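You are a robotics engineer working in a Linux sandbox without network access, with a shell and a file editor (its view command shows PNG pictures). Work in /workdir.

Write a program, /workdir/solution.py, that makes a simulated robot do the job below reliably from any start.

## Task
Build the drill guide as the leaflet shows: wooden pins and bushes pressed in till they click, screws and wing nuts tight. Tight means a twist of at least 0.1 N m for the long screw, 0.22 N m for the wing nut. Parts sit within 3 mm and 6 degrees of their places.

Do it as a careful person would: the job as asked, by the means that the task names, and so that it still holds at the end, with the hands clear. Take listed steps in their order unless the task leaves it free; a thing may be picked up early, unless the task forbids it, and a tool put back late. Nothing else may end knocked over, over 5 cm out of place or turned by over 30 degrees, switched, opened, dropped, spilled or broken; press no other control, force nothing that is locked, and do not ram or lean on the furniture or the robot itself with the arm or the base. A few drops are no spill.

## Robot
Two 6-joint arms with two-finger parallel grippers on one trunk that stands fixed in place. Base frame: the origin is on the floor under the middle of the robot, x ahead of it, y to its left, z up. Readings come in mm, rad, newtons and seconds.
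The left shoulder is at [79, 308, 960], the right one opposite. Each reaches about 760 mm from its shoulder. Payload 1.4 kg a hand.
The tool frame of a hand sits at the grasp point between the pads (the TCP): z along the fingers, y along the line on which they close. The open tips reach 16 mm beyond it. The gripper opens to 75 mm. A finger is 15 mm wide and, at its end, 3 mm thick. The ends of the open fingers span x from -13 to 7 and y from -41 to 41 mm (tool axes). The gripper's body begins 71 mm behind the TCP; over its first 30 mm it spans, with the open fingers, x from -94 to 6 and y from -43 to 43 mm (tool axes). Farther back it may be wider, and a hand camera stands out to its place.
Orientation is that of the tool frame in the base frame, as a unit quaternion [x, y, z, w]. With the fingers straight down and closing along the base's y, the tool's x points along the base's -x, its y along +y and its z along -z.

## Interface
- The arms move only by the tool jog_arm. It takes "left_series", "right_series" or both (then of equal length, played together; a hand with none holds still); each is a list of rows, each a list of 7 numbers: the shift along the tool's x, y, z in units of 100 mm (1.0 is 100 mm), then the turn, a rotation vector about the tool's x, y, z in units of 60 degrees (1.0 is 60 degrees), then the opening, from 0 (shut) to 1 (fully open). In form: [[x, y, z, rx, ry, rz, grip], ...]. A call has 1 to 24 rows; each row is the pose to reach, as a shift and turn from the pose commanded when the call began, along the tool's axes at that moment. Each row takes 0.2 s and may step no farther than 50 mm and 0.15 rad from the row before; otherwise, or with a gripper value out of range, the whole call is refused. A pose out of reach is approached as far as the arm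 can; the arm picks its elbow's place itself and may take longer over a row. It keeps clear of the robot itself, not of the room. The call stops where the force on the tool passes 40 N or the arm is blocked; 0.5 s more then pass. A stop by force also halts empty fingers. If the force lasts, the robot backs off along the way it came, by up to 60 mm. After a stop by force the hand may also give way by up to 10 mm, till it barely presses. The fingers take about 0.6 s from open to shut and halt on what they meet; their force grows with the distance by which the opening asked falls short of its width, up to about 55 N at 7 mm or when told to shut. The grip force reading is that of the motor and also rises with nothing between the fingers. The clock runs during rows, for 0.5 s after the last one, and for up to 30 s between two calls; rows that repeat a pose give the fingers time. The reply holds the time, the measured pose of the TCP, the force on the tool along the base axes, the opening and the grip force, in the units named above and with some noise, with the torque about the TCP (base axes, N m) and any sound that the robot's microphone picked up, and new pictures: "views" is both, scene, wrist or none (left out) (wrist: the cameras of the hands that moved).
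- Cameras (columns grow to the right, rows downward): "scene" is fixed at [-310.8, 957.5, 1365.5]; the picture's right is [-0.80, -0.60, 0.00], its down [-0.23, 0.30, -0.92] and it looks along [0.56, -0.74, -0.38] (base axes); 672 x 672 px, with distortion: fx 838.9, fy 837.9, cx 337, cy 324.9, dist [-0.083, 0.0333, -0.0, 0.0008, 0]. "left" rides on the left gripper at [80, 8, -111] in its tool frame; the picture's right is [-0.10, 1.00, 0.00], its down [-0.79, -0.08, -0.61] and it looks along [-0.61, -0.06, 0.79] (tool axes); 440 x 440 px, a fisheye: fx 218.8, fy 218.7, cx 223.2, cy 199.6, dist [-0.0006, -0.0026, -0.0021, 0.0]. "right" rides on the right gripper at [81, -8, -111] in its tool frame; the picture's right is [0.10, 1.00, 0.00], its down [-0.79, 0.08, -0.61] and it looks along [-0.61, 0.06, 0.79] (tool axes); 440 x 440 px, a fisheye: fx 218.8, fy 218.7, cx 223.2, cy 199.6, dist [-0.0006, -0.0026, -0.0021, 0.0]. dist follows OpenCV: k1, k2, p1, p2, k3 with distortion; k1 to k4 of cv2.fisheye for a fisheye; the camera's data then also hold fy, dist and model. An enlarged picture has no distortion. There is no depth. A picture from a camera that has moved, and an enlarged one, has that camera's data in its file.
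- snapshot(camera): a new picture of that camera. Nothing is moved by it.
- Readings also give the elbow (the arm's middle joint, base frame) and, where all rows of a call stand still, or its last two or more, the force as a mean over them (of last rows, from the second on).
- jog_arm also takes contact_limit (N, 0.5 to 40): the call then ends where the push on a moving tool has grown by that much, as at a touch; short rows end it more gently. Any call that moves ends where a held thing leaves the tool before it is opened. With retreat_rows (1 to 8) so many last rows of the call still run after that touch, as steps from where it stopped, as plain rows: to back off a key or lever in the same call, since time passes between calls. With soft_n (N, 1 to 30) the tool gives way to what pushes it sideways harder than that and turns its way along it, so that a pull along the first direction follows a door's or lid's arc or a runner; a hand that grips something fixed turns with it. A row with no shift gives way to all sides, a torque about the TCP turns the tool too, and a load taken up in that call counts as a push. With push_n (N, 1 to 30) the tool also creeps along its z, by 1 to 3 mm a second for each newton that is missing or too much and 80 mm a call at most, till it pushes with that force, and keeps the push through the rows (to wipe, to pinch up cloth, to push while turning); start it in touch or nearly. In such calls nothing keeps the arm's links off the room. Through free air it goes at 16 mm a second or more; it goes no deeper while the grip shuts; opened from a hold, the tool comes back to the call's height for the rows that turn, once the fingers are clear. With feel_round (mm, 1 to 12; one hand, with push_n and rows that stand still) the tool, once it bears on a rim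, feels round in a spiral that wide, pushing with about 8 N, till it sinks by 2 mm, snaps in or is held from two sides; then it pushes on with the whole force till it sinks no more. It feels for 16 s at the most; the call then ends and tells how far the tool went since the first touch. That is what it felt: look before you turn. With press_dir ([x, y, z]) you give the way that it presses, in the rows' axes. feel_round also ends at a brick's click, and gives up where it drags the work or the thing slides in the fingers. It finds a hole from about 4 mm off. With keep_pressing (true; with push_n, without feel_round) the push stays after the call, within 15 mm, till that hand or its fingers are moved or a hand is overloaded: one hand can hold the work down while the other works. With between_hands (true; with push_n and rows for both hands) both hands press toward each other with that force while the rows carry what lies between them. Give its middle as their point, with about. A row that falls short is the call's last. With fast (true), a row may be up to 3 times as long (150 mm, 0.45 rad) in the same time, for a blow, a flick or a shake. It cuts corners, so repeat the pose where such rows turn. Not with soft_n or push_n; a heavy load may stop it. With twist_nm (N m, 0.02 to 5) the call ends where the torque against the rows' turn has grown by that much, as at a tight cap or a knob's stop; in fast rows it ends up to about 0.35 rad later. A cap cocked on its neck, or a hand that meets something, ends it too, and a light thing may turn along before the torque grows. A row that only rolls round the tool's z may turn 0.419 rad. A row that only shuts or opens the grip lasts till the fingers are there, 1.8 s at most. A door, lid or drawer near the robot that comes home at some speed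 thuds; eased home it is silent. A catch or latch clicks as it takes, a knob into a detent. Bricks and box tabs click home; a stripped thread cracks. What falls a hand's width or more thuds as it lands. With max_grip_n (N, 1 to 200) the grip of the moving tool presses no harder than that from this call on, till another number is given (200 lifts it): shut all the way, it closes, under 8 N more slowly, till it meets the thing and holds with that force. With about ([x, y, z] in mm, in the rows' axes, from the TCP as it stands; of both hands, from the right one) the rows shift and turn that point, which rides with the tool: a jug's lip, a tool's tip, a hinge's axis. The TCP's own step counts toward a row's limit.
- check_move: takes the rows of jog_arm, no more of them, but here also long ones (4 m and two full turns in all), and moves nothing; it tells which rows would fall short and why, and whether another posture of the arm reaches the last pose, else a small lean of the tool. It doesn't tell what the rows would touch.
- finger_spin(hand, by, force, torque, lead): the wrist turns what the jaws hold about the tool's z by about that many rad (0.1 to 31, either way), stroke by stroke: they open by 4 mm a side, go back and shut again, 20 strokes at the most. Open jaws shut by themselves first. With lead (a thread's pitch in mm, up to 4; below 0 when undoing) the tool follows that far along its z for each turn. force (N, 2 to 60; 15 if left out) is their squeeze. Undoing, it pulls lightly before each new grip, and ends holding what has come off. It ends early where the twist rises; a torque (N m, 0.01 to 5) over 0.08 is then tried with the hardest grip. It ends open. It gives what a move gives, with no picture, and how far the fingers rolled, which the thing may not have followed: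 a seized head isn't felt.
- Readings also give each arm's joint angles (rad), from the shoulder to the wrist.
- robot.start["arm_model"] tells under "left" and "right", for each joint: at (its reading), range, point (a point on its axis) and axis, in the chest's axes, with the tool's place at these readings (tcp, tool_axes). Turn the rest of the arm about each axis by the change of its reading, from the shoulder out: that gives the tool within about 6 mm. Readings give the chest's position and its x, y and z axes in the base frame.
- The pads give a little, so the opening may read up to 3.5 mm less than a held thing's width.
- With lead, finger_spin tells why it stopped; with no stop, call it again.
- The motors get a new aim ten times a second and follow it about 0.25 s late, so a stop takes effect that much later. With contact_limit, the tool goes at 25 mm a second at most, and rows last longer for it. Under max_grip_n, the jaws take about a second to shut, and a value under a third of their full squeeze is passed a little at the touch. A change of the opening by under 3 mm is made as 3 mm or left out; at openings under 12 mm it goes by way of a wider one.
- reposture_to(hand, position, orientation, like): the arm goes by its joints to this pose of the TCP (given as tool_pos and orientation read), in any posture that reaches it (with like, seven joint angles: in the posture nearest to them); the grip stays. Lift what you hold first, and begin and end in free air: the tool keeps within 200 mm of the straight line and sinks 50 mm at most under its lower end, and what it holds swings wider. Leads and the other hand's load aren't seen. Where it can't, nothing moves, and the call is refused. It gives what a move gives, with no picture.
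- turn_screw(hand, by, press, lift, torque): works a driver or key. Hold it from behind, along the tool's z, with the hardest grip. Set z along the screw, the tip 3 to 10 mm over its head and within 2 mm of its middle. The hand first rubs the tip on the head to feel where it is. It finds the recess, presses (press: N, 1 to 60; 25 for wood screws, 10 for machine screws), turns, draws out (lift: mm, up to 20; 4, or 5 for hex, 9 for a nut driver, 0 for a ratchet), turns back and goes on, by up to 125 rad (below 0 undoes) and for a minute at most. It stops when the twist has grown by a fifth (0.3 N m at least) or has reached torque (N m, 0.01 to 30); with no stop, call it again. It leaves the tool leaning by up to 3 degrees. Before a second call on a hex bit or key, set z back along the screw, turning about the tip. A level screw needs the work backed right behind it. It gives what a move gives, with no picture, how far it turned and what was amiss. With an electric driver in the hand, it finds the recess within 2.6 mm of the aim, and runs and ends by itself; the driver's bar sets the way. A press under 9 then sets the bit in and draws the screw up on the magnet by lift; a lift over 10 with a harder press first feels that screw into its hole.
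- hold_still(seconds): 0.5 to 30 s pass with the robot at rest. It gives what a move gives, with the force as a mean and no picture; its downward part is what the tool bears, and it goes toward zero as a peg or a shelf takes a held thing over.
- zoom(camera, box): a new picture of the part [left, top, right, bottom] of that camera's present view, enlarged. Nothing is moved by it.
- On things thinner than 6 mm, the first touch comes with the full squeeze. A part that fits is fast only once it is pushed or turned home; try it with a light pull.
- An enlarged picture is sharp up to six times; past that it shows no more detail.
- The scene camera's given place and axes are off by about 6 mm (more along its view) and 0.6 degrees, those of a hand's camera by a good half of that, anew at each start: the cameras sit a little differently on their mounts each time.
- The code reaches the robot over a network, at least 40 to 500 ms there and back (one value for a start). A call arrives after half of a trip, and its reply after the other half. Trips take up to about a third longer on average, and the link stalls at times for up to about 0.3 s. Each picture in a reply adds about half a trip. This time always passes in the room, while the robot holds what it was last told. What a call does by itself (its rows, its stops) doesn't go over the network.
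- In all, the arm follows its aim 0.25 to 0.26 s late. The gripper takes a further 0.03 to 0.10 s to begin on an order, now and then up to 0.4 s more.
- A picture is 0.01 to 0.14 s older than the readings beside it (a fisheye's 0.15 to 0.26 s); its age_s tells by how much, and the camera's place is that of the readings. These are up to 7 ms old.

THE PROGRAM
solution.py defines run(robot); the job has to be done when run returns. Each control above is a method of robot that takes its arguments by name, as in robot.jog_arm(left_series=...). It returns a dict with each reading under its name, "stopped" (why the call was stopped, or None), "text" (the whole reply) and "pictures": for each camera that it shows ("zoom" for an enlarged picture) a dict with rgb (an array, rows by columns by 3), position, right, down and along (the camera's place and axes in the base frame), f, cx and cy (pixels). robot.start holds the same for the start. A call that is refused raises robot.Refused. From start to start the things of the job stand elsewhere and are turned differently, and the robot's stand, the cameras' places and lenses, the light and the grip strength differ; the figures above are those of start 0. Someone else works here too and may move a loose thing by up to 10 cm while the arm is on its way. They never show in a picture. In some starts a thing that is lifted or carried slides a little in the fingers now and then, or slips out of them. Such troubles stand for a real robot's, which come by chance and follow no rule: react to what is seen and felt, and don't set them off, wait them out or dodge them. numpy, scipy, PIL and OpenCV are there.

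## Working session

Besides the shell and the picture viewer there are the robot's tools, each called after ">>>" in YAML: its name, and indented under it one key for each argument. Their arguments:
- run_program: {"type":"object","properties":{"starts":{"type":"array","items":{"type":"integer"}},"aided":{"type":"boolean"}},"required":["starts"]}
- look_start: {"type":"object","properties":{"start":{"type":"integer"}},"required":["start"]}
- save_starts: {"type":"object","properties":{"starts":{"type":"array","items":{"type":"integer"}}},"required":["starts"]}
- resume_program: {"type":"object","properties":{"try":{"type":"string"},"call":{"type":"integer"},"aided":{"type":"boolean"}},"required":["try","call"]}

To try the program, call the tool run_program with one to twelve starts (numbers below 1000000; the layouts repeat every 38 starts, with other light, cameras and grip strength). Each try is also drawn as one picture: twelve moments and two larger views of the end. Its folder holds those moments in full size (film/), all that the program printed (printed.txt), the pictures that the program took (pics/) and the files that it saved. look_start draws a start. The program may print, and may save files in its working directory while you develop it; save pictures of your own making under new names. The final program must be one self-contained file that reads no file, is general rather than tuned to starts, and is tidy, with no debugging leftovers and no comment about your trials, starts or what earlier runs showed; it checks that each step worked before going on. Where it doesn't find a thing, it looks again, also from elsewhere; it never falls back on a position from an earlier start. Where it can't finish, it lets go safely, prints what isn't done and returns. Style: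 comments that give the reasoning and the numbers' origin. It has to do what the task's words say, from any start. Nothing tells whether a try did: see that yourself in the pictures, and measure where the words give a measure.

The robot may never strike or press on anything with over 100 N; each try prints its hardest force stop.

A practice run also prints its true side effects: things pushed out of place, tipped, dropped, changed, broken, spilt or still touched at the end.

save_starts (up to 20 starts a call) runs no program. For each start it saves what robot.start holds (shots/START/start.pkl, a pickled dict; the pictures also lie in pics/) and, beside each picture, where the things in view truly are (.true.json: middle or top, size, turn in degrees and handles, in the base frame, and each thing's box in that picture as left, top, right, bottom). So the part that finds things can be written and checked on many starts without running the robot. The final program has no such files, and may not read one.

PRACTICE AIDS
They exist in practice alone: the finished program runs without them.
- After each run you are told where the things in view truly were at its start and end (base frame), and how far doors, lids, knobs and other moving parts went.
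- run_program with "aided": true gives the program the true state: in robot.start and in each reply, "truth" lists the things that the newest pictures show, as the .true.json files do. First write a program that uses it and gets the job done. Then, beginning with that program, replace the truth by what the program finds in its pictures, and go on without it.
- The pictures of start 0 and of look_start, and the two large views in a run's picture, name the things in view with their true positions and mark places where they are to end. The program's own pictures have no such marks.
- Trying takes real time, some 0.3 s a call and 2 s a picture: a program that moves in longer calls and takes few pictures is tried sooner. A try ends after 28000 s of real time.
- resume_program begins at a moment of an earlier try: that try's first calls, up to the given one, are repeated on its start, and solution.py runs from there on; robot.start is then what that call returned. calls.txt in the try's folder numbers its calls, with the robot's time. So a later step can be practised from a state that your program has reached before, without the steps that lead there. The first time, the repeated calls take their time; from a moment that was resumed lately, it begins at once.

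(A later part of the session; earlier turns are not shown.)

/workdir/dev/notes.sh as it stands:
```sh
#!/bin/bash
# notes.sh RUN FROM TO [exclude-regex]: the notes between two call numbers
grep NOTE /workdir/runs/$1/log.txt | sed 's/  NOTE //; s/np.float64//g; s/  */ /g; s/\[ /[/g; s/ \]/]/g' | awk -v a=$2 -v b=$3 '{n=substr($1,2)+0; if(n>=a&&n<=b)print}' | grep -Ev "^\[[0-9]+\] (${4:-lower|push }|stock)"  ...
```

>>> run_program:
  starts: [22,31,32,33,34,35,36,37,59,61,63,65]

```text
start 22: the program ran to its end; ended at 1990 s after 1258 calls; force stops 0; side effects: none; picture: runs/085_start22/film.png
truly, at the start (base frame, mm): guide fence middle [405.0, 38.0, 752.0], turned -90.0 degrees; bush plate middle [334.0, -24.0, 748.0], turned -91.0 degrees; stop block middle [417.0, -374.0, 752.0], turned 41.0 degrees; wide washer middle [425.0, -212.0, 753.0], turned -90.0 degrees; stop block middle [562.0, -193.0, 752.0], turned -106.0 degrees; wide washer middle [425.0, -272.0, 753.0], turned -90.0 degrees; index pin middle [306.0, 267.0, 762.0], turned 83.0 degrees; blue drill bush middle [433.0, 402.0, 753.0], turned 19.0 degrees; red drill bush middle [318.0, 229.0, 752.0], turned 84.0 degrees; blue drill bush middle [357.0, 483.0, 752.0], turned 16.0 degrees; red drill bush middle [306.0, 305.0, 752.0], turned 83.0 degrees; blue drill bush middle [335.0, 185.0, 752.0], turned 85.0 degrees; red drill bush middle [318.0, 396.0, 752.0], turned -56.0 degrees; blue drill bush middle [514.0, 244.0, 752.0], turned 139.0 degrees; locating pin middle [475.0, 438.0, 764.0], turned -90.0 degrees; long screw middle [433.0, 272.0, 746.0], turned 32.0 degrees
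truly, at the end (base frame, mm): guide fence middle [499.0, 38.0, 773.0], turned -90.0 degrees; bush plate middle [489.0, 38.0, 789.0], turned -90.0 degrees; stop block middle [457.0, -118.0, 773.0], turned 90.0 degrees; wide washer middle [460.0, 193.0, 784.0], turned -23.0 degrees; stop block middle [460.0, 193.0, 773.0], turned 91.0 degrees; wide washer middle [457.0, -116.0, 784.0], turned -67.0 degrees; index pin middle [500.0, 38.0, 805.0], turned 53.0 degrees; blue drill bush middle [476.0, 6.0, 795.0], turned 16.0 degrees; red drill bush middle [477.0, 102.0, 795.0], turned 114.0 degrees; blue drill bush middle [476.0, -58.0, 795.0], turned -5.0 degrees; red drill bush middle [476.0, 38.0, 795.0], turned 39.0 degrees; blue drill bush middle [477.0, 134.0, 795.0], turned -170.0 degrees; red drill bush middle [476.0, -26.0, 795.0], turned -129.0 degrees; blue drill bush middle [476.0, 70.0, 795.0], turned 168.0 degrees; locating pin middle [499.0, -10.0, 773.0], turned -62.0 degrees; long screw middle [500.0, 118.0, 783.0], turned -162.0 degrees
[1258] SAY The drill guide is built.
[1258] END t=1990 cpu=132

start 31: the program ran to its end; ended at 1683 s after 866 calls; force stops 0; side effects: none; picture: runs/085_start31/film.png
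truly, at the start (base frame, mm): guide fence middle [505.0, -62.0, 752.0], turned -90.0 degrees; bush plate middle [438.0, -130.0, 748.0], turned 86.0 degrees; stop block middle [511.0, -444.0, 752.0], turned 166.0 degrees; wide washer middle [525.0, -312.0, 753.0], turned -90.0 degrees; stop block middle [438.0, -433.0, 752.0], turned 179.0 degrees; wide washer middle [525.0, -372.0, 753.0], turned -90.0 degrees; index pin middle [385.0, 81.0, 762.0], turned 167.0 degrees; blue drill bush middle [539.0, 369.0, 752.0], turned 80.0 degrees; red drill bush middle [442.0, 31.0, 752.0], turned -53.0 degrees; blue drill bush middle [641.0, 363.0, 752.0], turned -58.0 degrees; red drill bush middle [407.0, 169.0, 752.0], turned 151.0 degrees; blue drill bush middle [429.0, 363.0, 752.0], turned 138.0 degrees; red drill bush middle [382.0, 305.0, 752.0], turned 17.0 degrees; blue drill bush middle [540.0, 180.0, 752.0], turned 104.0 degrees; locating pin middle [575.0, 338.0, 764.0], turned -90.0 degrees; long screw middle [422.0, 133.0, 746.0], turned -17.0 degrees
truly, at the end (base frame, mm): guide fence middle [381.0, -46.0, 752.0], turned -90.0 degrees; bush plate middle [530.0, -46.0, 769.0], turned -81.0 degrees; stop block middle [511.0, -444.0, 752.0], turned 166.0 degrees; wide washer middle [525.0, -312.0, 753.0], turned -90.0 degrees; stop block middle [438.0, -433.0, 752.0], turned 179.0 degrees; wide washer middle [525.0, -372.0, 753.0], turned -90.0 degrees; index pin middle [592.0, -376.0, 762.0], turned 63.0 degrees; blue drill bush middle [539.0, 369.0, 752.0], turned 80.0 degrees; red drill bush middle [467.0, -349.0, 752.0], turned -113.0 degrees; blue drill bush middle [641.0, 363.0, 752.0], turned -58.0 degrees; red drill bush middle [407.0, 169.0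, 752.0], turned 151.0 degrees; blue drill bush middle [429.0, 363.0, 752.0], turned 138.0 degrees; red drill bush middle [382.0, 305.0, 752.0], turned 17.0 degrees; blue drill bush middle [540.0, 180.0, 752.0], turned 104.0 degrees; locating pin middle [578.0, -295.0, 768.0], turned 98.0 degrees; long screw middle [588.0, -231.0, 767.0], turned -40.0 degrees
[424] TROUBLE the fence has slipped out of the fingers
[591] TROUBLE the board has moved
[618] TROUBLE the board has moved
[643] TROUBLE the board has moved
[673] TROUBLE the board has moved
[694] TROUBLE the pin is not where it was seen
[753] TROUBLE the board has moved
[799] TROUBLE the pin is not where it was seen
[811] TROUBLE no hand gets the pin at [654. 423. 736.] to its seat
[811] TROUBLE no hand gets the pin at [654. 423. 736.] to its seat
[811] TROUBLE no hand gets the pin at [654. 423. 736.] to its seat
[852] TROUBLE the pin is not felt where it is seen
[864] TROUBLE no hand gets the pin at [654. 423. 736.] to its seat
[866] SAY Not done: pin, pin, fence, plate, screw, screw, blue bush, red bush, blue bush, red bush, blue bush, red bush, blue bush, stop block, stop block, washer, washer, wing nut, wing nut, index pin.
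[866] END t=1682 cpu=194

start 32: the program ran to its end; ended at 2381 s after 1405 calls; force stops 0; side effects: none; picture: runs/085_start32/film.png
truly, at the start (base frame, mm): guide fence middle [405.0, -12.0, 752.0], turned -90.0 degrees; bush plate middle [335.0, -12.0, 748.0], turned -90.0 degrees; stop block middle [518.0, -382.0, 752.0], turned 146.0 degrees; wide washer middle [425.0, -262.0, 753.0], turned -90.0 degrees; stop block middle [302.0, -233.0, 752.0], turned -29.0 degrees; wide washer middle [425.0, -322.0, 753.0], turned -90.0 degrees; index pin middle [436.0, 299.0, 762.0], turned 148.0 degrees; blue drill bush middle [506.0, 360.0, 752.0], turned 16.0 degrees; red drill bush middle [358.0, 220.0, 752.0], turned -102.0 degrees; blue drill bush middle [292.0, 415.0, 752.0], turned -81.0 degrees; red drill bush middle [376.0, 420.0, 752.0], turned 28.0 degrees; blue drill bush middle [540.0, 336.0, 752.0], turned -166.0 degrees; red drill bush middle [317.0, 322.0, 752.0], turned -180.0 degrees; blue drill bush middle [536.0, 230.0, 752.0], turned 3.0 degrees; locating pin middle [475.0, 388.0, 764.0], turned -90.0 degrees; long screw middle [327.0, 124.0, 746.0], turned 34.0 degrees
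truly, at the end (base frame, mm): guide fence middle [500.0, -13.0, 773.0], turned -91.0 degrees; bush plate middle [490.0, -13.0, 789.0], turned -91.0 degrees; stop block middle [456.0, -169.0, 773.0], turned 89.0 degrees; wide washer middle [462.0, 142.0, 784.0], turned -29.0 degrees; stop block middle [463.0, 143.0, 773.0], turned -90.0 degrees; wide washer middle [457.0, -168.0, 784.0], turned -23.0 degrees; index pin middle [500.0, -13.0, 805.0], turned 87.0 degrees; blue drill bush middle [476.0, -45.0, 795.0], turned 2.0 degrees; red drill bush middle [478.0, 51.0, 795.0], turned -103.0 degrees; blue drill bush middle [475.0, -109.0, 795.0], turned 144.0 degrees; red drill bush middle [476.0, -77.0, 795.0], turned 42.0 degrees; blue drill bush middle [477.0, 19.0, 795.0], turned 98.0 degrees; red drill bush middle [477.0, -13.0, 795.0], turned -137.0 degrees; blue drill bush middle [478.0, 83.0, 795.0], turned -34.0 degrees; locating pin middle [499.0, -61.0, 773.0], turned -135.0 degrees; long screw middle [501.0, 66.0, 783.0], turned -120.0 degrees
[1405] SAY The drill guide is built.
[1405] END t=2381 cpu=174

start 33: the program ran to its end; ended at 3159 s after 1636 calls; force stops 2, the hardest at 47 N; side effects: jig board is still touched; picture: runs/085_start33/film.png
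truly, at the start (base frame, mm): guide fence middle [505.0, -62.0, 752.0], turned -90.0 degrees; bush plate middle [435.0, -62.0, 748.0], turned -90.0 degrees; stop block middle [425.0, -306.0, 752.0], turned 120.0 degrees; wide washer middle [525.0, -312.0, 753.0], turned -90.0 degrees; stop block middle [473.0, -464.0, 752.0], turned -83.0 degrees; wide washer middle [525.0, -372.0, 753.0], turned -90.0 degrees; index pin middle [621.0, 209.0, 762.0], turned -29.0 degrees; blue drill bush middle [612.0, 299.0, 752.0], turned -34.0 degrees; red drill bush middle [517.0, 206.0, 752.0], turned 153.0 degrees; blue drill bush middle [397.0, 230.0, 752.0], turned -110.0 degrees; red drill bush middle [551.0, 217.0, 752.0], turned -171.0 degrees; blue drill bush middle [410.0, 292.0, 752.0], turned -64.0 degrees; red drill bush middle [408.0, 80.0, 752.0], turned 152.0 degrees; blue drill bush middle [525.0, 148.0, 752.0], turned -36.0 degrees; locating pin middle [575.0, 338.0, 764.0], turned -90.0 degrees; long screw middle [630.0, 254.0, 746.0], turned 80.0 degrees
truly, at the end (base frame, mm): guide fence middle [489.0, -97.0, 773.0], turned -89.0 degrees; bush plate middle [479.0, -97.0, 789.0], turned -89.0 degrees; stop block middle [445.0, 57.0, 773.0], turned 91.0 degrees; wide washer middle [446.0, 58.0, 784.0], turned -61.0 degrees; stop block middle [451.0, -253.0, 773.0], turned -88.0 degrees; wide washer middle [452.0, -253.0, 784.0], turned -156.0 degrees; index pin middle [621.0, 209.0, 762.0], turned -29.0 degrees; blue drill bush middle [464.0, -2.0, 795.0], turned -78.0 degrees; red drill bush middle [464.0, -34.0, 795.0], turned 167.0 degrees; blue drill bush middle [466.0, -130.0, 795.0], turned -78.0 degrees; red drill bush middle [467.0, -162.0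, 795.0], turned 155.0 degrees; blue drill bush middle [467.0, -194.0, 795.0], turned -119.0 degrees; red drill bush middle [466.0, -98.0, 795.0], turned 137.0 degrees; blue drill bush middle [465.0, -66.0, 795.0], turned -33.0 degrees; locating pin middle [489.0, -145.0, 773.0], turned -119.0 degrees; long screw middle [487.0, -17.0, 783.0], turned -151.0 degrees
[633] TROUBLE no hand gets the screw at [596. 274. 746.] to its seat
[738] TROUBLE the screw is not where it was seen
[776] TROUBLE the screw is not where it was seen
[1311] TROUBLE the blue bush is not home
[1335] TROUBLE the blue bush is not home
[1636] END t=3159 cpu=197
CAP

start 34: the program ran to its end; ended at 2380 s after 1452 calls; force stops 0; side effects: none; picture: runs/085_start34/film.png
truly, at the start (base frame, mm): guide fence middle [405.0, -112.0, 752.0], turned -90.0 degrees; bush plate middle [335.0, -112.0, 748.0], turned -90.0 degrees; stop block middle [374.0, -523.0, 752.0], turned 116.0 degrees; wide washer middle [425.0, -362.0, 753.0], turned -90.0 degrees; stop block middle [311.0, -446.0, 752.0], turned -107.0 degrees; wide washer middle [425.0, -422.0, 753.0], turned -90.0 degrees; index pin middle [303.0, 71.0, 762.0], turned 72.0 degrees; blue drill bush middle [309.0, 323.0, 752.0], turned 149.0 degrees; red drill bush middle [439.0, 296.0, 752.0], turned -174.0 degrees; blue drill bush middle [421.0, 158.0, 752.0], turned 77.0 degrees; red drill bush middle [363.0, 104.0, 752.0], turned -163.0 degrees; blue drill bush middle [434.0, 260.0, 752.0], turned 135.0 degrees; red drill bush middle [419.0, 104.0, 752.0], turned -112.0 degrees; blue drill bush middle [363.0, 374.0, 740.0], turned -78.0 degrees; locating pin middle [475.0, 288.0, 764.0], turned -90.0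 degrees; long screw middle [531.0, 106.0, 746.0], turned 8.0 degrees
truly, at the end (base frame, mm): guide fence middle [506.0, -118.0, 773.0], turned -89.0 degrees; bush plate middle [496.0, -118.0, 789.0], turned -89.0 degrees; stop block middle [467.0, -273.0, 773.0], turned 91.0 degrees; wide washer middle [465.0, 37.0, 784.0], turned 24.0 degrees; stop block middle [465.0, 37.0, 773.0], turned -89.0 degrees; wide washer middle [468.0, -273.0, 784.0], turned -89.0 degrees; index pin middle [507.0, -117.0, 805.0], turned -62.0 degrees; blue drill bush middle [483.0, -150.0, 795.0], turned 168.0 degrees; red drill bush middle [484.0, -182.0, 795.0], turned 145.0 degrees; blue drill bush middle [482.0, -22.0, 795.0], turned 63.0 degrees; red drill bush middle [483.0, -118.0, 795.0], turned 65.0 degrees; blue drill bush middle [483.0, -86.0, 795.0], turned 89.0 degrees; red drill bush middle [482.0, -54.0, 795.0], turned -124.0 degrees; long screw middle [505.0, -38.0, 783.0], turned 136.0 degrees; wing nut middle [468.0, -273.0, 800.0], turned 9.0 degrees; locating pin middle [506.0, -70.0, 773.0], turned -117.0 degrees
[929] TROUBLE the red bush is not home
[1225] TROUBLE the wing nut is not where it was seen
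[1278] TROUBLE the wing nut has slipped out of the fingers
[1452] SAY The drill guide is built.
[1452] END t=2380 cpu=176

start 35: the program ran to its end; ended at 2774 s after 1316 calls; force stops 0; side effects: none; picture: runs/085_start35/film.png
truly, at the start (base frame, mm): guide fence middle [455.0, 38.0, 752.0], turned -90.0 degrees; bush plate middle [385.0, 38.0, 748.0], turned -90.0 degrees; stop block middle [359.0, -347.0, 752.0], turned -140.0 degrees; wide washer middle [475.0, -212.0, 753.0], turned -90.0 degrees; stop block middle [597.0, -200.0, 752.0], turned -140.0 degrees; wide washer middle [475.0, -272.0, 753.0], turned -90.0 degrees; index pin middle [428.0, 501.0, 750.0], turned 53.0 degrees; blue drill bush middle [440.0, 301.0, 752.0], turned 11.0 degrees; red drill bush middle [559.0, 410.0, 752.0], turned 129.0 degrees; blue drill bush middle [590.0, 274.0, 752.0], turned -125.0 degrees; red drill bush middle [561.0, 446.0, 752.0], turned 166.0 degrees; blue drill bush middle [370.0, 240.0, 752.0], turned 124.0 degrees; red drill bush middle [444.0, 460.0, 752.0], turned 61.0 degrees; blue drill bush middle [368.0, 306.0, 752.0], turned 168.0 degrees; locating pin middle [525.0, 438.0, 764.0], turned -90.0 degrees; long screw middle [551.0, 486.0, 745.0], turned 50.0 degrees
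truly, at the end (base frame, mm): guide fence middle [499.0, 36.0, 774.0], turned -90.0 degrees; bush plate middle [488.0, 37.0, 798.0], turned -91.0 degrees; stop block middle [359.0, -347.0, 752.0], turned -140.0 degrees; wide washer middle [475.0, -212.0, 753.0], turned -90.0 degrees; stop block middle [597.0, -200.0, 752.0], turned -140.0 degrees; wide washer middle [475.0, -272.0, 753.0], turned -90.0 degrees; index pin middle [428.0, 501.0, 750.0], turned 53.0 degrees; blue drill bush middle [440.0, 301.0, 752.0], turned 11.0 degrees; red drill bush middle [559.0, 410.0, 752.0], turned 128.0 degrees; blue drill bush middle [590.0, 274.0, 752.0], turned -125.0 degrees; red drill bush middle [561.0, 446.0, 752.0], turned 166.0 degrees; blue drill bush middle [541.0, 147.0, 752.0], turned 164.0 degrees; red drill bush middle [444.0, 460.0, 752.0], turned 61.0 degrees; blue drill bush middle [368.0, 306.0, 752.0], turned 168.0 degrees; locating pin middle [499.0, -12.0, 777.0], turned -78.0 degrees; long screw middle [502.0, -45.0, 802.0], turned -94.0 degrees
[317] TROUBLE the board has moved
[355] TROUBLE the board is not where it was seen
[384] TROUBLE the board has moved
[400] TROUBLE the board is not where it was seen
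[429] TROUBLE the board has moved
[445] TROUBLE the board is not where it was seen
[476] TROUBLE the board has moved
[491] TROUBLE the board is not where it was seen
[524] TROUBLE the board has moved
[541] TROUBLE the board is not where it was seen
[798] TROUBLE the left arm was stopped: a pose was out of reach
[1039] TROUBLE the board does not show where it was seen
[1064] TROUBLE the board does not show where it was seen
[1089] TROUBLE the board does not show where it was seen
[1114] TROUBLE the board does not show where it was seen
[1139] TROUBLE the board does not show where it was seen
[1164] TROUBLE the board does not show where it was seen
[1189] TROUBLE the board does not show where it was seen
[1214] TROUBLE the board does not show where it was seen
[1239] TROUBLE the board does not show where it was seen
[1264] TROUBLE the board does not show where it was seen
[1289] TROUBLE the board does not show where it was seen
[1314] TROUBLE the board does not show where it was seen
[1316] SAY Not done: screw, blue bush, red bush, blue bush, red bush, blue bush, red bush, blue bush, stop block, stop block, washer, washer, wing nut, wing nut, index pin.
[1316] END t=2774 cpu=250

start 36: the program ran to its end; ended at 820 s after 484 calls; force stops 2, the hardest at 100 N; side effects: none; picture: runs/085_start36/film.png
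truly, at the start (base frame, mm): guide fence middle [505.0, -62.0, 752.0], turned -90.0 degrees; bush plate middle [435.0, -62.0, 748.0], turned -90.0 degrees; stop block middle [426.0, -226.0, 752.0], turned 149.0 degrees; wide washer middle [525.0, -312.0, 753.0], turned -90.0 degrees; stop block middle [459.0, -479.0, 752.0], turned 109.0 degrees; wide washer middle [525.0, -372.0, 753.0], turned -90.0 degrees; index pin middle [428.0, 401.0, 750.0], turned 53.0 degrees; blue drill bush middle [447.0, 143.0, 752.0], turned 145.0 degrees; red drill bush middle [620.0, 197.0, 752.0], turned -155.0 degrees; blue drill bush middle [639.0, 303.0, 752.0], turned -12.0 degrees; red drill bush middle [581.0, 386.0, 752.0], turned 144.0 degrees; blue drill bush middle [420.0, 287.0, 752.0], turned 169.0 degrees; red drill bush middle [515.0, 401.0, 738.0], turned -168.0 degrees; blue drill bush middle [514.0, 160.0, 752.0], turned -105.0 degrees; locating pin middle [575.0, 338.0, 764.0], turned -90.0 degrees; long screw middle [451.0, 177.0, 746.0], turned 163.0 degrees
truly, at the end (base frame, mm): guide fence middle [449.0, -35.0, 752.0], turned -90.0 degrees; bush plate middle [391.0, -35.0, 748.0], turned -90.0 degrees; stop block middle [442.0, -326.0, 752.0], turned 91.0 degrees; wide washer middle [525.0, -312.0, 753.0], turned -90.0 degrees; stop block middle [459.0, -479.0, 752.0], turned 109.0 degrees; wide washer middle [525.0, -372.0, 753.0], turned -90.0 degrees; index pin middle [428.0, 401.0, 750.0], turned 53.0 degrees; blue drill bush middle [470.0, -401.0, 752.0], turned 86.0 degrees; red drill bush middle [620.0, 197.0, 752.0], turned -155.0 degrees; blue drill bush middle [639.0, 303.0, 752.0], turned -12.0 degrees; red drill bush middle [581.0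, 386.0, 752.0], turned 144.0 degrees; blue drill bush middle [420.0, 287.0, 752.0], turned 168.0 degrees; red drill bush middle [515.0, 401.0, 738.0], turned -168.0 degrees; blue drill bush middle [489.0, 172.0, 752.0], turned -47.0 degrees; locating pin middle [660.0, -14.0, 772.0], turned -117.0 degrees; long screw middle [620.0, -326.0, 746.0], turned 104.0 degrees
[253] TROUBLE the pin is not where it was seen
[341] TROUBLE the pin is not home
[363] TROUBLE the pin is not home
[390] TROUBLE the pin is not home
[416] TROUBLE the pin is not home
[440] TROUBLE the pin is not home
[459] TROUBLE the pin is not home
[482] TROUBLE no hand gets the pin at [656. 424. 735.] to its seat
[482] TROUBLE no hand gets the pin at [656. 424. 735.] to its seat
[482] TROUBLE no hand gets the pin at [656. 424. 735.] to its seat
[482] TROUBLE no hand gets the pin at [656. 424. 735.] to its seat
[482] TROUBLE no hand gets the pin at [656. 424. 735.] to its seat
[482] TROUBLE no hand gets the pin at [656. 424. 735.] to its seat
[482] TROUBLE no hand gets the pin at [656. 424. 735.] to its seat
[482] TROUBLE no hand gets the pin at [656. 424. 735.] to its seat
[482] TROUBLE no hand gets the pin at [656. 424. 735.] to its seat
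[482] TROUBLE no hand gets the pin at [656. 424. 735.] to its seat
[482] TROUBLE no hand gets the pin at [656. 424. 735.] to its seat
[482] TROUBLE no hand gets the pin at [656. 424. 735.] to its seat
[484] SAY Not done: pin, fence, plate, screw, screw, blue bush, red bush, blue bush, red bush, blue bush, red bush, blue bush, stop block, stop block, washer, washer, wing nut, wing nut, index pin.
[484] END t=820 cpu=137

start 37: the program ran to its end; ended at 1109 s after 564 calls; force stops 0; side effects: none; picture: runs/085_start37/film.png
truly, at the start (base frame, mm): guide fence middle [455.0, 38.0, 752.0], turned -90.0 degrees; bush plate middle [385.0, 38.0, 748.0], turned -90.0 degrees; stop block middle [350.0, -131.0, 752.0], turned 58.0 degrees; wide washer middle [475.0, -212.0, 753.0], turned -90.0 degrees; stop block middle [420.0, -348.0, 752.0], turned -24.0 degrees; wide washer middle [475.0, -272.0, 753.0], turned -90.0 degrees; index pin middle [556.0, 394.0, 762.0], turned 132.0 degrees; blue drill bush middle [496.0, 529.0, 740.0], turned -81.0 degrees; red drill bush middle [502.0, 301.0, 752.0], turned 132.0 degrees; blue drill bush middle [550.0, 322.0, 752.0], turned 130.0 degrees; red drill bush middle [619.0, 242.0, 752.0], turned 93.0 degrees; blue drill bush middle [351.0, 340.0, 752.0], turned -79.0 degrees; red drill bush middle [413.0, 487.0, 752.0], turned -152.0 degrees; blue drill bush middle [591.0, 453.0, 752.0], turned 126.0 degrees; locating pin middle [525.0, 438.0, 764.0], turned -90.0 degrees; long screw middle [360.0, 195.0, 746.0], turned 21.0 degrees
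truly, at the end (base frame, mm): guide fence middle [504.0, 27.0, 773.0], turned -91.0 degrees; bush plate middle [494.0, 27.0, 789.0], turned -91.0 degrees; stop block middle [565.0, -275.0, 752.0], turned 30.0 degrees; wide washer middle [475.0, -212.0, 753.0], turned -90.0 degrees; stop block middle [420.0, -348.0, 752.0], turned -24.0 degrees; wide washer middle [475.0, -272.0, 753.0], turned -90.0 degrees; index pin middle [556.0, 394.0, 762.0], turned 132.0 degrees; blue drill bush middle [496.0, 529.0, 740.0], turned -81.0 degrees; red drill bush middle [502.0, 301.0, 752.0], turned 132.0 degrees; blue drill bush middle [550.0, 322.0, 752.0], turned 130.0 degrees; red drill bush middle [415.0, 249.0, 752.0], turned 120.0 degrees; blue drill bush middle [351.0, 340.0, 752.0], turned -79.0 degrees; red drill bush middle [413.0, 487.0, 752.0], turned -152.0 degrees; blue drill bush middle [591.0, 453.0, 752.0], turned 126.0 degrees; locating pin middle [504.0, -21.0, 774.0], turned -136.0 degrees; long screw middle [432.0, -16.0, 767.0], turned -42.0 degrees
[231] TROUBLE the fence has slipped out of the fingers
[520] TROUBLE no hand gets the screw at [ 427. -173.  747.] to its seat
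[562] TROUBLE no hand gets the screw at [ 427. -173.  747.] to its seat
[562] TROUBLE no hand gets the screw at [ 427. -173.  747.] to its seat
[562] TROUBLE no hand gets the screw at [ 427. -173.  747.] to its seat
[562] TROUBLE no hand gets the screw at [ 427. -173.  747.] to its seat
[562] TROUBLE no hand gets the screw at [ 427. -173.  747.] to its seat
[562] TROUBLE no hand gets the screw at [ 427. -173.  747.] to its seat
[562] TROUBLE no hand gets the screw at [ 427. -173.  747.] to its seat
[562] TROUBLE no hand gets the screw at [ 427. -173.  747.] to its seat
[562] TROUBLE no hand gets the screw at [ 427. -173.  747.] to its seat
[562] TROUBLE no hand gets the screw at [ 427. -173.  747.] to its seat
[562] TROUBLE no hand gets the screw at [ 427. -173.  747.] to its seat
[562] TROUBLE no hand gets the screw at [ 427. -173.  747.] to its seat
[564] SAY Not done: screw, blue bush, red bush, blue bush, red bush, blue bush, red bush, blue bush, stop block, stop block, washer, washer, wing nut, wing nut, index pin.
[564] END t=1109 cpu=341

start 59: the program ran to its end; ended at 2042 s after 1345 calls; force stops 2, the hardest at 54 N; side effects: none; picture: runs/085_start59/film.png
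truly, at the start (base frame, mm): guide fence middle [351.0, -146.0, 752.0], turned -94.0 degrees; bush plate middle [267.0, -238.0, 748.0], turned 83.0 degrees; stop block middle [257.0, -511.0, 752.0], turned -83.0 degrees; wide washer middle [375.0, -362.0, 753.0], turned -90.0 degrees; stop block middle [358.0, -494.0, 752.0], turned -169.0 degrees; wide washer middle [375.0, -422.0, 753.0], turned -90.0 degrees; index pin middle [485.0, 128.0, 762.0], turned 135.0 degrees; blue drill bush middle [290.0, 86.0, 752.0], turned 50.0 degrees; red drill bush middle [268.0, 178.0, 752.0], turned 72.0 degrees; blue drill bush middle [248.0, -86.0, 752.0], turned -103.0 degrees; red drill bush middle [339.0, 305.0, 752.0], turned -46.0 degrees; blue drill bush middle [363.0, 144.0, 752.0], turned -163.0 degrees; red drill bush middle [432.0, 329.0, 752.0], turned 179.0 degrees; blue drill bush middle [251.0, 105.0, 752.0], turned 108.0 degrees; locating pin middle [425.0, 288.0, 764.0], turned -90.0 degrees; long screw middle [480.0, 301.0, 746.0], turned 132.0 degrees
truly, at the end (base frame, mm): guide fence middle [510.0, -112.0, 773.0], turned -90.0 degrees; bush plate middle [500.0, -111.0, 789.0], turned -90.0 degrees; stop block middle [470.0, -267.0, 773.0], turned 90.0 degrees; wide washer middle [470.0, 42.0, 784.0], turned 0.0 degrees; stop block middle [470.0, 43.0, 773.0], turned -90.0 degrees; wide washer middle [470.0, -267.0, 784.0], turned -67.0 degrees; index pin middle [511.0, -112.0, 805.0], turned 90.0 degrees; blue drill bush middle [487.0, -143.0, 795.0], turned -28.0 degrees; red drill bush middle [487.0, -47.0, 795.0], turned -32.0 degrees; blue drill bush middle [487.0, -79.0, 795.0], turned 165.0 degrees; red drill bush middle [487.0, -111.0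, 795.0], turned -140.0 degrees; blue drill bush middle [487.0, -15.0, 795.0], turned -150.0 degrees; red drill bush middle [488.0, -175.0, 795.0], turned 177.0 degrees; blue drill bush middle [488.0, -207.0, 795.0], turned 115.0 degrees; long screw middle [510.0, -192.0, 783.0], turned -72.0 degrees; wing nut middle [470.0, -267.0, 800.0], turned 8.0 degrees
[152] TROUBLE the pin is not home
[269] TROUBLE the pin is not home
[325] TROUBLE the plate is not where it was seen
[1345] SAY The drill guide is built.
[1345] END t=2042 cpu=147

start 61: the program ran to its end; ended at 2438 s after 1541 calls; force stops 0; side effects: none; picture: runs/085_start61/film.png
truly, at the start (base frame, mm): guide fence middle [355.0, -62.0, 752.0], turned -90.0 degrees; bush plate middle [285.0, -62.0, 748.0], turned -90.0 degrees; stop block middle [297.0, -456.0, 752.0], turned -138.0 degrees; wide washer middle [375.0, -312.0, 753.0], turned -90.0 degrees; stop block middle [385.0, -477.0, 752.0], turned -81.0 degrees; wide washer middle [375.0, -372.0, 753.0], turned -90.0 degrees; index pin middle [439.0, 386.0, 762.0], turned -9.0 degrees; blue drill bush middle [385.0, 267.0, 752.0], turned 34.0 degrees; red drill bush middle [231.0, 399.0, 740.0], turned 107.0 degrees; blue drill bush middle [485.0, 302.0, 752.0], turned -54.0 degrees; red drill bush middle [258.0, 91.0, 752.0], turned -155.0 degrees; blue drill bush middle [473.0, 149.0, 752.0], turned 101.0 degrees; red drill bush middle [339.0, 360.0, 752.0], turned -15.0 degrees; blue drill bush middle [266.0, 347.0, 752.0], turned 71.0 degrees; locating pin middle [425.0, 338.0, 764.0], turned -90.0 degrees; long screw middle [271.0, 276.0, 746.0], turned 28.0 degrees
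truly, at the end (base frame, mm): guide fence middle [509.0, -62.0, 773.0], turned -90.0 degrees; bush plate middle [499.0, -61.0, 789.0], turned -90.0 degrees; stop block middle [468.0, 93.0, 773.0], turned -90.0 degrees; wide washer middle [469.0, 94.0, 784.0], turned 36.0 degrees; stop block middle [469.0, -217.0, 773.0], turned -90.0 degrees; wide washer middle [470.0, -217.0, 784.0], turned -23.0 degrees; index pin middle [510.0, -61.0, 804.0], turned -54.0 degrees; blue drill bush middle [486.0, -29.0, 795.0], turned -27.0 degrees; red drill bush middle [487.0, -125.0, 795.0], turned 107.0 degrees; blue drill bush middle [487.0, -93.0, 795.0], turned 51.0 degrees; red drill bush middle [486.0, 3.0, 795.0], turned -159.0 degrees; blue drill bush middle [486.0, 35.0, 795.0], turned 45.0 degrees; red drill bush middle [486.0, -61.0, 795.0], turned -112.0 degrees; blue drill bush middle [487.0, -157.0, 795.0], turned 101.0 degrees; locating pin middle [510.0, -110.0, 773.0], turned -44.0 degrees; long screw middle [510.0, -142.0, 783.0], turned 180.0 degrees
[908] TROUBLE the red bush is not where it was seen
[1411] TROUBLE the wing nut is not where it was seen
[1541] SAY The drill guide is built.
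[1541] END t=2438 cpu=207

start 63: the program ran to its end; ended at 2430 s after 1542 calls; force stops 0; side effects: none; picture: runs/085_start63/film.png
truly, at the start (base frame, mm): guide fence middle [455.0, -62.0, 752.0], turned -90.0 degrees; bush plate middle [385.0, -62.0, 748.0], turned -90.0 degrees; stop block middle [624.0, -428.0, 752.0], turned 112.0 degrees; wide washer middle [475.0, -312.0, 753.0], turned -90.0 degrees; stop block middle [518.0, -473.0, 752.0], turned 141.0 degrees; wide washer middle [475.0, -372.0, 753.0], turned -90.0 degrees; index pin middle [581.0, 177.0, 762.0], turned -28.0 degrees; blue drill bush middle [400.0, 126.0, 752.0], turned -176.0 degrees; red drill bush middle [469.0, 347.0, 752.0], turned -104.0 degrees; blue drill bush middle [344.0, 261.0, 752.0], turned 155.0 degrees; red drill bush middle [331.0, 327.0, 752.0], turned -69.0 degrees; blue drill bush middle [566.0, 293.0, 752.0], turned 50.0 degrees; red drill bush middle [540.0, 368.0, 752.0], turned -119.0 degrees; blue drill bush middle [354.0, 213.0, 752.0], turned 9.0 degrees; locating pin middle [525.0, 338.0, 764.0], turned -90.0 degrees; long screw middle [344.0, 403.0, 740.0], turned 112.0 degrees
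truly, at the end (base frame, mm): guide fence middle [501.0, -81.0, 773.0], turned -91.0 degrees; bush plate middle [492.0, -81.0, 789.0], turned -91.0 degrees; stop block middle [465.0, 75.0, 773.0], turned 89.0 degrees; wide washer middle [464.0, 75.0, 784.0], turned -24.0 degrees; stop block middle [459.0, -235.0, 773.0], turned 89.0 degrees; wide washer middle [458.0, -235.0, 784.0], turned -91.0 degrees; index pin middle [503.0, -81.0, 805.0], turned -109.0 degrees; blue drill bush middle [480.0, 16.0, 795.0], turned -131.0 degrees; red drill bush middle [480.0, -16.0, 795.0], turned -73.0 degrees; blue drill bush middle [478.0, -112.0, 795.0], turned 171.0 degrees; red drill bush middle [479.0, -80.0, 795.0], turned -62.0 degrees; blue drill bush middle [477.0, -176.0, 795.0], turned -129.0 degrees; red drill bush middle [478.0, -144.0, 795.0], turned 167.0 degrees; blue drill bush middle [479.0, -48.0, 795.0], turned -66.0 degrees; locating pin middle [501.0, -129.0, 773.0], turned -150.0 degrees; long screw middle [500.0, -161.0, 783.0], turned 160.0 degrees
[1542] SAY The drill guide is built.
[1542] END t=2430 cpu=172

start 65: the program ran to its end; ended at 2705 s after 1628 calls; force stops 1, the hardest at 40 N; side effects: none; picture: runs/085_start65/film.png
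truly, at the start (base frame, mm): guide fence middle [405.0, -12.0, 752.0], turned -90.0 degrees; bush plate middle [335.0, -12.0, 748.0], turned -90.0 degrees; stop block middle [309.0, -255.0, 752.0], turned -174.0 degrees; wide washer middle [425.0, -262.0, 753.0], turned -90.0 degrees; stop block middle [572.0, -289.0, 752.0], turned 20.0 degrees; wide washer middle [425.0, -322.0, 753.0], turned -90.0 degrees; index pin middle [544.0, 290.0, 762.0], turned 135.0 degrees; blue drill bush middle [434.0, 226.0, 752.0], turned -13.0 degrees; red drill bush middle [520.0, 231.0, 752.0], turned -178.0 degrees; blue drill bush middle [535.0, 364.0, 752.0], turned 10.0 degrees; red drill bush middle [507.0, 307.0, 750.0], turned -64.0 degrees; blue drill bush middle [536.0, 418.0, 752.0], turned -19.0 degrees; red drill bush middle [391.0, 425.0, 752.0], turned 139.0 degrees; blue drill bush middle [382.0, 363.0, 752.0], turned -159.0 degrees; locating pin middle [475.0, 388.0, 764.0], turned -90.0 degrees; long screw middle [297.0, 156.0, 746.0], turned 6.0 degrees
truly, at the end (base frame, mm): guide fence middle [495.0, -20.0, 773.0], turned -91.0 degrees; bush plate middle [486.0, -20.0, 789.0], turned -90.0 degrees; stop block middle [456.0, 134.0, 773.0], turned 90.0 degrees; wide washer middle [456.0, 135.0, 784.0], turned -23.0 degrees; stop block middle [454.0, -175.0, 773.0], turned 90.0 degrees; wide washer middle [455.0, -175.0, 784.0], turned -90.0 degrees; index pin middle [497.0, -19.0, 805.0], turned 91.0 degrees; blue drill bush middle [473.0, 76.0, 795.0], turned 15.0 degrees; red drill bush middle [473.0, 44.0, 795.0], turned 150.0 degrees; blue drill bush middle [473.0, 12.0, 795.0], turned 117.0 degrees; red drill bush middle [472.0, -84.0, 795.0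], turned 71.0 degrees; blue drill bush middle [472.0, -116.0, 795.0], turned -35.0 degrees; red drill bush middle [473.0, -20.0, 795.0], turned -12.0 degrees; blue drill bush middle [473.0, -52.0, 795.0], turned -82.0 degrees; locating pin middle [495.0, -68.0, 773.0], turned -151.0 degrees; long screw middle [496.0, 60.0, 783.0], turned 91.0 degrees
[1010] TROUBLE the left arm was stopped: a pose was out of reach
[1425] TROUBLE the wing nut is not where it was seen
[1487] TROUBLE the wing nut is not where it was seen
[1627] SAY The drill guide is built.
[1627] END t=2705 cpu=204
```

```bash
cd /workdir; grep -n "stopped" runs/085_start36/log.txt | cut -c1-330; W=150 dev/notes.sh 085_start36 225 484 'lower|push |stock|candidate|work|in hand' | head -110
```

```text
518:337 jog_arm r n=2 [35.9, 1.8, 12.4, -0.3, 6.5, 0.3, 0.0] {} -> t=620.6 p=[635.1, -26.2, 774.4] F=[-12.8, -6.7, 4.0] T=[-0.04, 0.05, -0.01] w=0.0/43.1 {'stopped': 'stopped in row 2 (right hand): the arm was blocked (hand on something outside); the commanded pose is now the measured one', "right joints allow a turn about the t
559:359 jog_arm r n=2 [35.5, 2.0, 12.3, -0.4, 6.3, 0.3, 0.0] {} -> t=646.6 p=[633.1, -32.6, 773.9] F=[-19.3, -10.6, 13.7] T=[0.01, -0.15, -0.01] w=0.0/41.1 {'stopped': 'stopped in row 2 (right hand): the arm was blocked (hand on something outside); the commanded pose is now the measured one', "right joints allow a turn about the
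606:386 jog_arm r n=2 [36.1, 2.6, 12.1, -0.4, 6.4, 0.2, 0.0] {} -> t=678.6 p=[635.6, -26.2, 773.3] F=[-13.0, -6.1, 6.0] T=[-0.06, -0.07, -0.02] w=0.0/42.9 {'stopped': 'stopped in row 2 (right hand): the arm was blocked (hand on something outside); the commanded pose is now the measured one', "right joints allow a turn about the 
654:412 jog_arm r n=2 [36.2, 2.0, 12.2, -0.4, 6.5, 0.3, 0.0] {} -> t=708.8 p=[637.3, -28.0, 773.5] F=[-10.4, -4.1, 4.4] T=[-0.02, 0.01, 0.0] w=0.0/39.5 {'stopped': 'stopped in row 2 (right hand): the arm was blocked (hand on something outside); the commanded pose is now the measured one', "right joints allow a turn about the too
699:436 jog_arm r n=2 [34.8, 1.9, 12.6, -0.4, 6.3, 0.3, 0.0] {} -> t=737.0 p=[632.6, -28.0, 773.4] F=[-14.0, -7.3, 7.1] T=[0.04, -0.17, -0.03] w=0.0/43.0 {'stopped': 'stopped in row 2 (right hand): the arm was blocked (hand on something outside); the commanded pose is now the measured one', "right joints allow a turn about the t
734:455 jog_arm r n=2 [45.9, 3.0, 8.9, -0.5, 7.4, 0.4, 0.0] {} -> t=759.8 p=[637.7, -27.1, 778.3] F=[2.5, 0.7, 0.0] T=[0.04, -0.1, 0.05] w=0.0/0.0 {'stopped': 'stopped in row 2 (right hand): the force on the tool passed its limit at 71 N (the readings are from after the stop); the commanded pose is now the measured one', "right 
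777:478 jog_arm r n=2 [41.7, 2.5, 11.3, -0.5, 7.2, 0.4, 0.0] {} -> t=787.0 p=[634.4, -26.4, 775.3] F=[-0.6, 0.2, -0.2] T=[0.02, -0.04, 0.01] w=0.0/0.1 {'stopped': 'stopped in row 2 (right hand): the force on the tool passed its limit at 100 N (the readings are from after the stop); the commanded pose is now the measured one', "r
[227] look plate 0.79 [0.7 0.3 0.6] -0.01 #15
[229] look fence 0.67 [1.2 -1.3 -0.2] -0.38 #16
[236] grip 29.40 30 [0.8 0.3 1.2] [0. 0.2 0.1]
[249] look fence 0.73 [1.1 -0. -0.1] 179.82 #18
[249] plan pin [525. 246. 764.] 0 [(12.5, 'l', 45, True), (24.0, 'l', 21, False), (37.5, 'l', -36, False)]
[253] look pin 0.05 [5. -10.8 0.] 0.00 4.31 #19
[253] TROUBLE the pin is not where it was seen
[263] look pin 0.44 [-0. 1.2 0.] 0.00 -0.00 #20
[265] look pin 0.36 [0.2 0.5 0.] 0.00 -0.00 #21
[267] look pin 0.31 [3. -9.4 13.8] 0.00 0.08 #22
[269] look pin 0.39 [-6. -6.8 0.3] 89.17 -0.00 #23
[271] look pin 0.44 [0.4 -5.9 -0.] 89.31 -0.04 #24
[271] plan pin [525. 288. 764.] 0 [(12.5, 'l', 45, True), (24.0, 'l', 21, False), (37.5, 'l', -36, False)]
[274] look pin 0.45 [-1. -1.5 0.] 0.00 0.16 #25
[284] grip 8.60 10 [0.2 -0.3 -1.] [0. 0.2 0.1]
[298] felt 0.55 2.50
[309] hop [-0.8 -0.1 -2.5] 1.75 [0. 0. 0.] [0.4 -0.2 -0.]
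[314] pushed [-3.2 0.5 -14.7] 10.86
[318] high pin 0.89 [-0.1 0.2 4.9] #31
[323] high pin 0.87 [0.1 0.1 4.5] #33
[341] high pin 0.76 [0.2 -0.1 5.7] #35
[341] TROUBLE the pin is not home
[343] high pin 0.90 [-0.1 -0.1 6.] #37
[345] high pin 0.80 [0. 0.1 5.6] #39
[363] high pin 0.80 [0. -0. 5.3] #41
[363] TROUBLE the pin is not home
[365] high pin 0.91 [-0.1 -0. 5.5] #43
[367] high pin 0.80 [-0.1 0.1 5.1] #45
[390] high pin 0.86 [-0.1 -0.1 6.1] #47
[390] TROUBLE the pin is not home
[392] high pin 0.91 [-0. -0.2 6.5] #49
[394] high pin 0.77 [-0.1 0.1 5.9] #51
[416] high pin 0.72 [0.2 0.1 6.] #53
[416] TROUBLE the pin is not home
[418] high pin 0.68 [0.2 -0. 4.3] #55
[420] high pin 0.81 [0.1 0.1 6.3] #57
[440] high pin 0.78 [0.1 -0. 5.3] #59
[440] TROUBLE the pin is not home
[442] high pin 0.91 [-0. -0.2 5.2] #61
[444] high pin 0.80 [-0. 0.2 5.2] #63
[459] high pin 0.79 [0.1 -0.1 4.6] #65
[459] TROUBLE the pin is not home
[461] high pin 0.91 [-0.2 -0.1 4.9] #67
[463] high pin 0.81 [0.1 -0.1 4.4] #69
[478] HEARD snap
[482] high pin 0.84 [-0. -0.2 -0.9] #71
[482] DONE 0 pin t=791 cpu=117
[482] plan pin [656.3 423.7 735.2] 89 []
[482] plan pin [656.3 423.7 735.2] 89 []
[482] plan pin [656.3 423.7 735.2] 89 []
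[482] TROUBLE no hand gets the pin at [656. 424. 735.] to its seat
[482] plan pin [656.3 423.7 735.2] 89 []
[482] plan pin [656.3 423.7 735.2] 89 []
[482] plan pin [656.3 423.7 735.2] 89 []
[482] TROUBLE no hand gets the pin at [656. 424. 735.] to its seat
[482] plan pin [656.3 423.7 735.2] 89 []
[482] plan pin [656.3 423.7 735.2] 89 []
[482] plan pin [656.3 423.7 735.2] 89 []
[482] TROUBLE no hand gets the pin at [656. 424. 735.] to its seat
[482] plan pin [656.3 423.7 735.2] 89 []
[482] plan pin [656.3 423.7 735.2] 89 []
[482] plan pin [656.3 423.7 735.2] 89 []
[482] TROUBLE no hand gets the pin at [656. 424. 735.] to its seat
[482] plan pin [656.3 423.7 735.2] 89 []
[482] plan pin [656.3 423.7 735.2] 89 []
[482] plan pin [656.3 423.7 735.2] 89 []
[482] TROUBLE no hand gets the pin at [656. 424. 735.] to its seat
[482] plan pin [656.3 423.7 735.2] 89 []
[482] plan pin [656.3 423.7 735.2] 89 []
[482] plan pin [656.3 423.7 735.2] 89 []
[482] TROUBLE no hand gets the pin at [656. 424. 735.] to its seat
[482] plan pin [656.3 423.7 735.2] 89 []
[482] plan pin [656.3 423.7 735.2] 89 []
[482] plan pin [656.3 423.7 735.2] 89 []
[482] TROUBLE no hand gets the pin at [656. 424. 735.] to its seat
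[482] plan pin [656.3 423.7 735.2] 89 []
[482] plan pin [656.3 423.7 735.2] 89 []
[482] plan pin [656.3 423.7 735.2] 89 []
[482] TROUBLE no hand gets the pin at [656. 424. 735.] to its seat
[482] plan pin [656.3 423.7 735.2] 89 []
[482] plan pin [656.3 423.7 735.2] 89 []
[482] plan pin [656.3 423.7 735.2] 89 []
[482] TROUBLE no hand gets the pin at [656. 424. 735.] to its seat
[482] plan pin [656.3 423.7 735.2] 89 []
[482] plan pin [656.3 423.7 735.2] 89 []
[482] plan pin [656.3 423.7 735.2] 89 []
[482] TROUBLE no hand gets the pin at [656. 424. 735.] to its seat
[482] plan pin [656.3 423.7 735.2] 89 []
[482] plan pin [656.3 423.7 735.2] 89 []
[482] plan pin [656.3 423.7 735.2] 89 []
[482] TROUBLE no hand gets the pin at [656. 424. 735.] to its seat
[482] plan pin [656.3 423.7 735.2] 89 []
[482] plan pin [656.3 423.7 735.2] 89 []
[482] plan pin [656.3 423.7 735.2] 89 []
[482] TROUBLE no hand gets the pin at [656. 424. 735.] to its seat
[484] SAY Not done: pin, fence, plate, screw, screw, blue bush, red bush, blue bush, red bush, blue bush, red bush, blue bush, stop block, stop block,
[484] END t=820 cpu=137
```

```bash
cd /workdir && grep -h "force" runs/085*/log.txt runs/083*/log.txt runs/082*/log.txt | grep -i "stopped" | cut -c1-300 | head -20
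```

```text
1331 jog_arm r n=2 [6.9, -14.9, 29.3, 4.0, -0.1, -0.8, 9.0] {} -> t=2620.8 p=[463.8, -192.8, 820.6] F=[3.5, 0.2, 2.2] T=[0.01, -0.05, -0.03] w=9.7/0.0 {'stopped': 'stopped in row 2 (right hand): the force on the tool passed its limit at 41 N (the readings are from after the stop); the commanded pose
1354 jog_arm r n=2 [11.0, -26.0, 48.1, 6.5, -0.3, -1.3, 9.0] {} -> t=2655.9 p=[460.9, -193.2, 819.6] F=[1.2, 0.5, 2.6] T=[0.02, -0.16, -0.03] w=9.7/0.1 {'stopped': 'stopped in row 2 (right hand): the force on the tool passed its limit at 47 N (the readings are from after the stop); the commanded pos
455 jog_arm r n=2 [45.9, 3.0, 8.9, -0.5, 7.4, 0.4, 0.0] {} -> t=759.8 p=[637.7, -27.1, 778.3] F=[2.5, 0.7, 0.0] T=[0.04, -0.1, 0.05] w=0.0/0.0 {'stopped': 'stopped in row 2 (right hand): the force on the tool passed its limit at 71 N (the readings are from after the stop); the commanded pose is now 
478 jog_arm r n=2 [41.7, 2.5, 11.3, -0.5, 7.2, 0.4, 0.0] {} -> t=787.0 p=[634.4, -26.4, 775.3] F=[-0.6, 0.2, -0.2] T=[0.02, -0.04, 0.01] w=0.0/0.1 {'stopped': 'stopped in row 2 (right hand): the force on the tool passed its limit at 100 N (the readings are from after the stop); the commanded pose is
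171 jog_arm r n=2 [35.7, 12.7, 37.1, -3.6, 7.2, 1.0, 0.0] {} -> t=309.7 p=[501.2, -65.6, 811.6] F=[-5.6, -3.9, 1.5] T=[0.06, -0.07, 0.0] w=0.0/0.3 {'stopped': 'stopped in row 2 (right hand): the force on the tool passed its limit at 54 N (the readings are from after the stop); the commanded pose is 
287 jog_arm r n=2 [31.9, 17.0, 32.1, -4.4, 6.1, 1.3, 0.0] {} -> t=486.8 p=[505.3, -160.5, 811.5] F=[-6.1, -3.0, 3.0] T=[0.04, -0.01, 0.06] w=0.0/0.6 {'stopped': 'stopped in row 2 (right hand): the force on the tool passed its limit at 49 N (the readings are from after the stop); the commanded pose i
206 jog_arm r n=2 [16.9, -0.9, 14.3, 0.1, 3.5, 0.1, 0.0] {} -> t=401.9 p=[542.2, -66.7, 809.9] F=[8.1, 3.4, 2.0] T=[-0.02, 0.05, 0.02] w=0.0/0.0 {'stopped': 'stopped in row 2 (right hand): the force on the tool passed its limit at 40 N (the readings are from after the stop); the commanded pose is no
250 jog_arm r n=2 [32.1, 17.4, 32.9, -4.6, 6.3, 1.3, 0.0] {} -> t=495.8 p=[511.0, -107.7, 816.4] F=[-3.9, -2.0, 2.4] T=[0.04, 0.0, 0.0] w=0.0/0.2 {'stopped': 'stopped in row 2 (right hand): the force on the tool passed its limit at 40 N (the readings are from after the stop); the commanded pose is n
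278 jog_arm r n=2 [4.3, 2.5, 4.9, -0.7, 0.9, 0.2, 0.0] {} -> t=549.7 p=[541.3, -154.6, 814.5] F=[-3.0, -1.6, 3.3] T=[0.0, 0.02, 0.03] w=0.0/0.0 {'stopped': 'stopped in row 2 (right hand): the force on the tool passed its limit at 52 N (the readings are from after the stop); the commanded pose is now
317 jog_arm l n=2 [35.2, -17.3, 40.8, 5.0, 6.8, -1.5, 0.0] {} -> t=575.0 p=[495.5, 26.5, 815.8] F=[-9.1, 5.4, 1.6] T=[-0.05, -0.06, -0.01] w=0.0/0.0 {'stopped': 'stopped in row 2 (left hand): the force on the tool passed its limit at 40 N (the readings are from after the stop); the commanded pose is
432 jog_arm r n=2 [10.6, 5.3, 13.3, -1.5, 2.0, 0.4, 0.0] {} -> t=912.3 p=[494.4, -80.3, 809.8] F=[5.0, 3.4, 2.1] T=[0.0, -0.01, 0.01] w=0.0/0.4 {'stopped': 'stopped in row 2 (right hand): the force on the tool passed its limit at 40 N (the readings are from after the stop); the commanded pose is now
```

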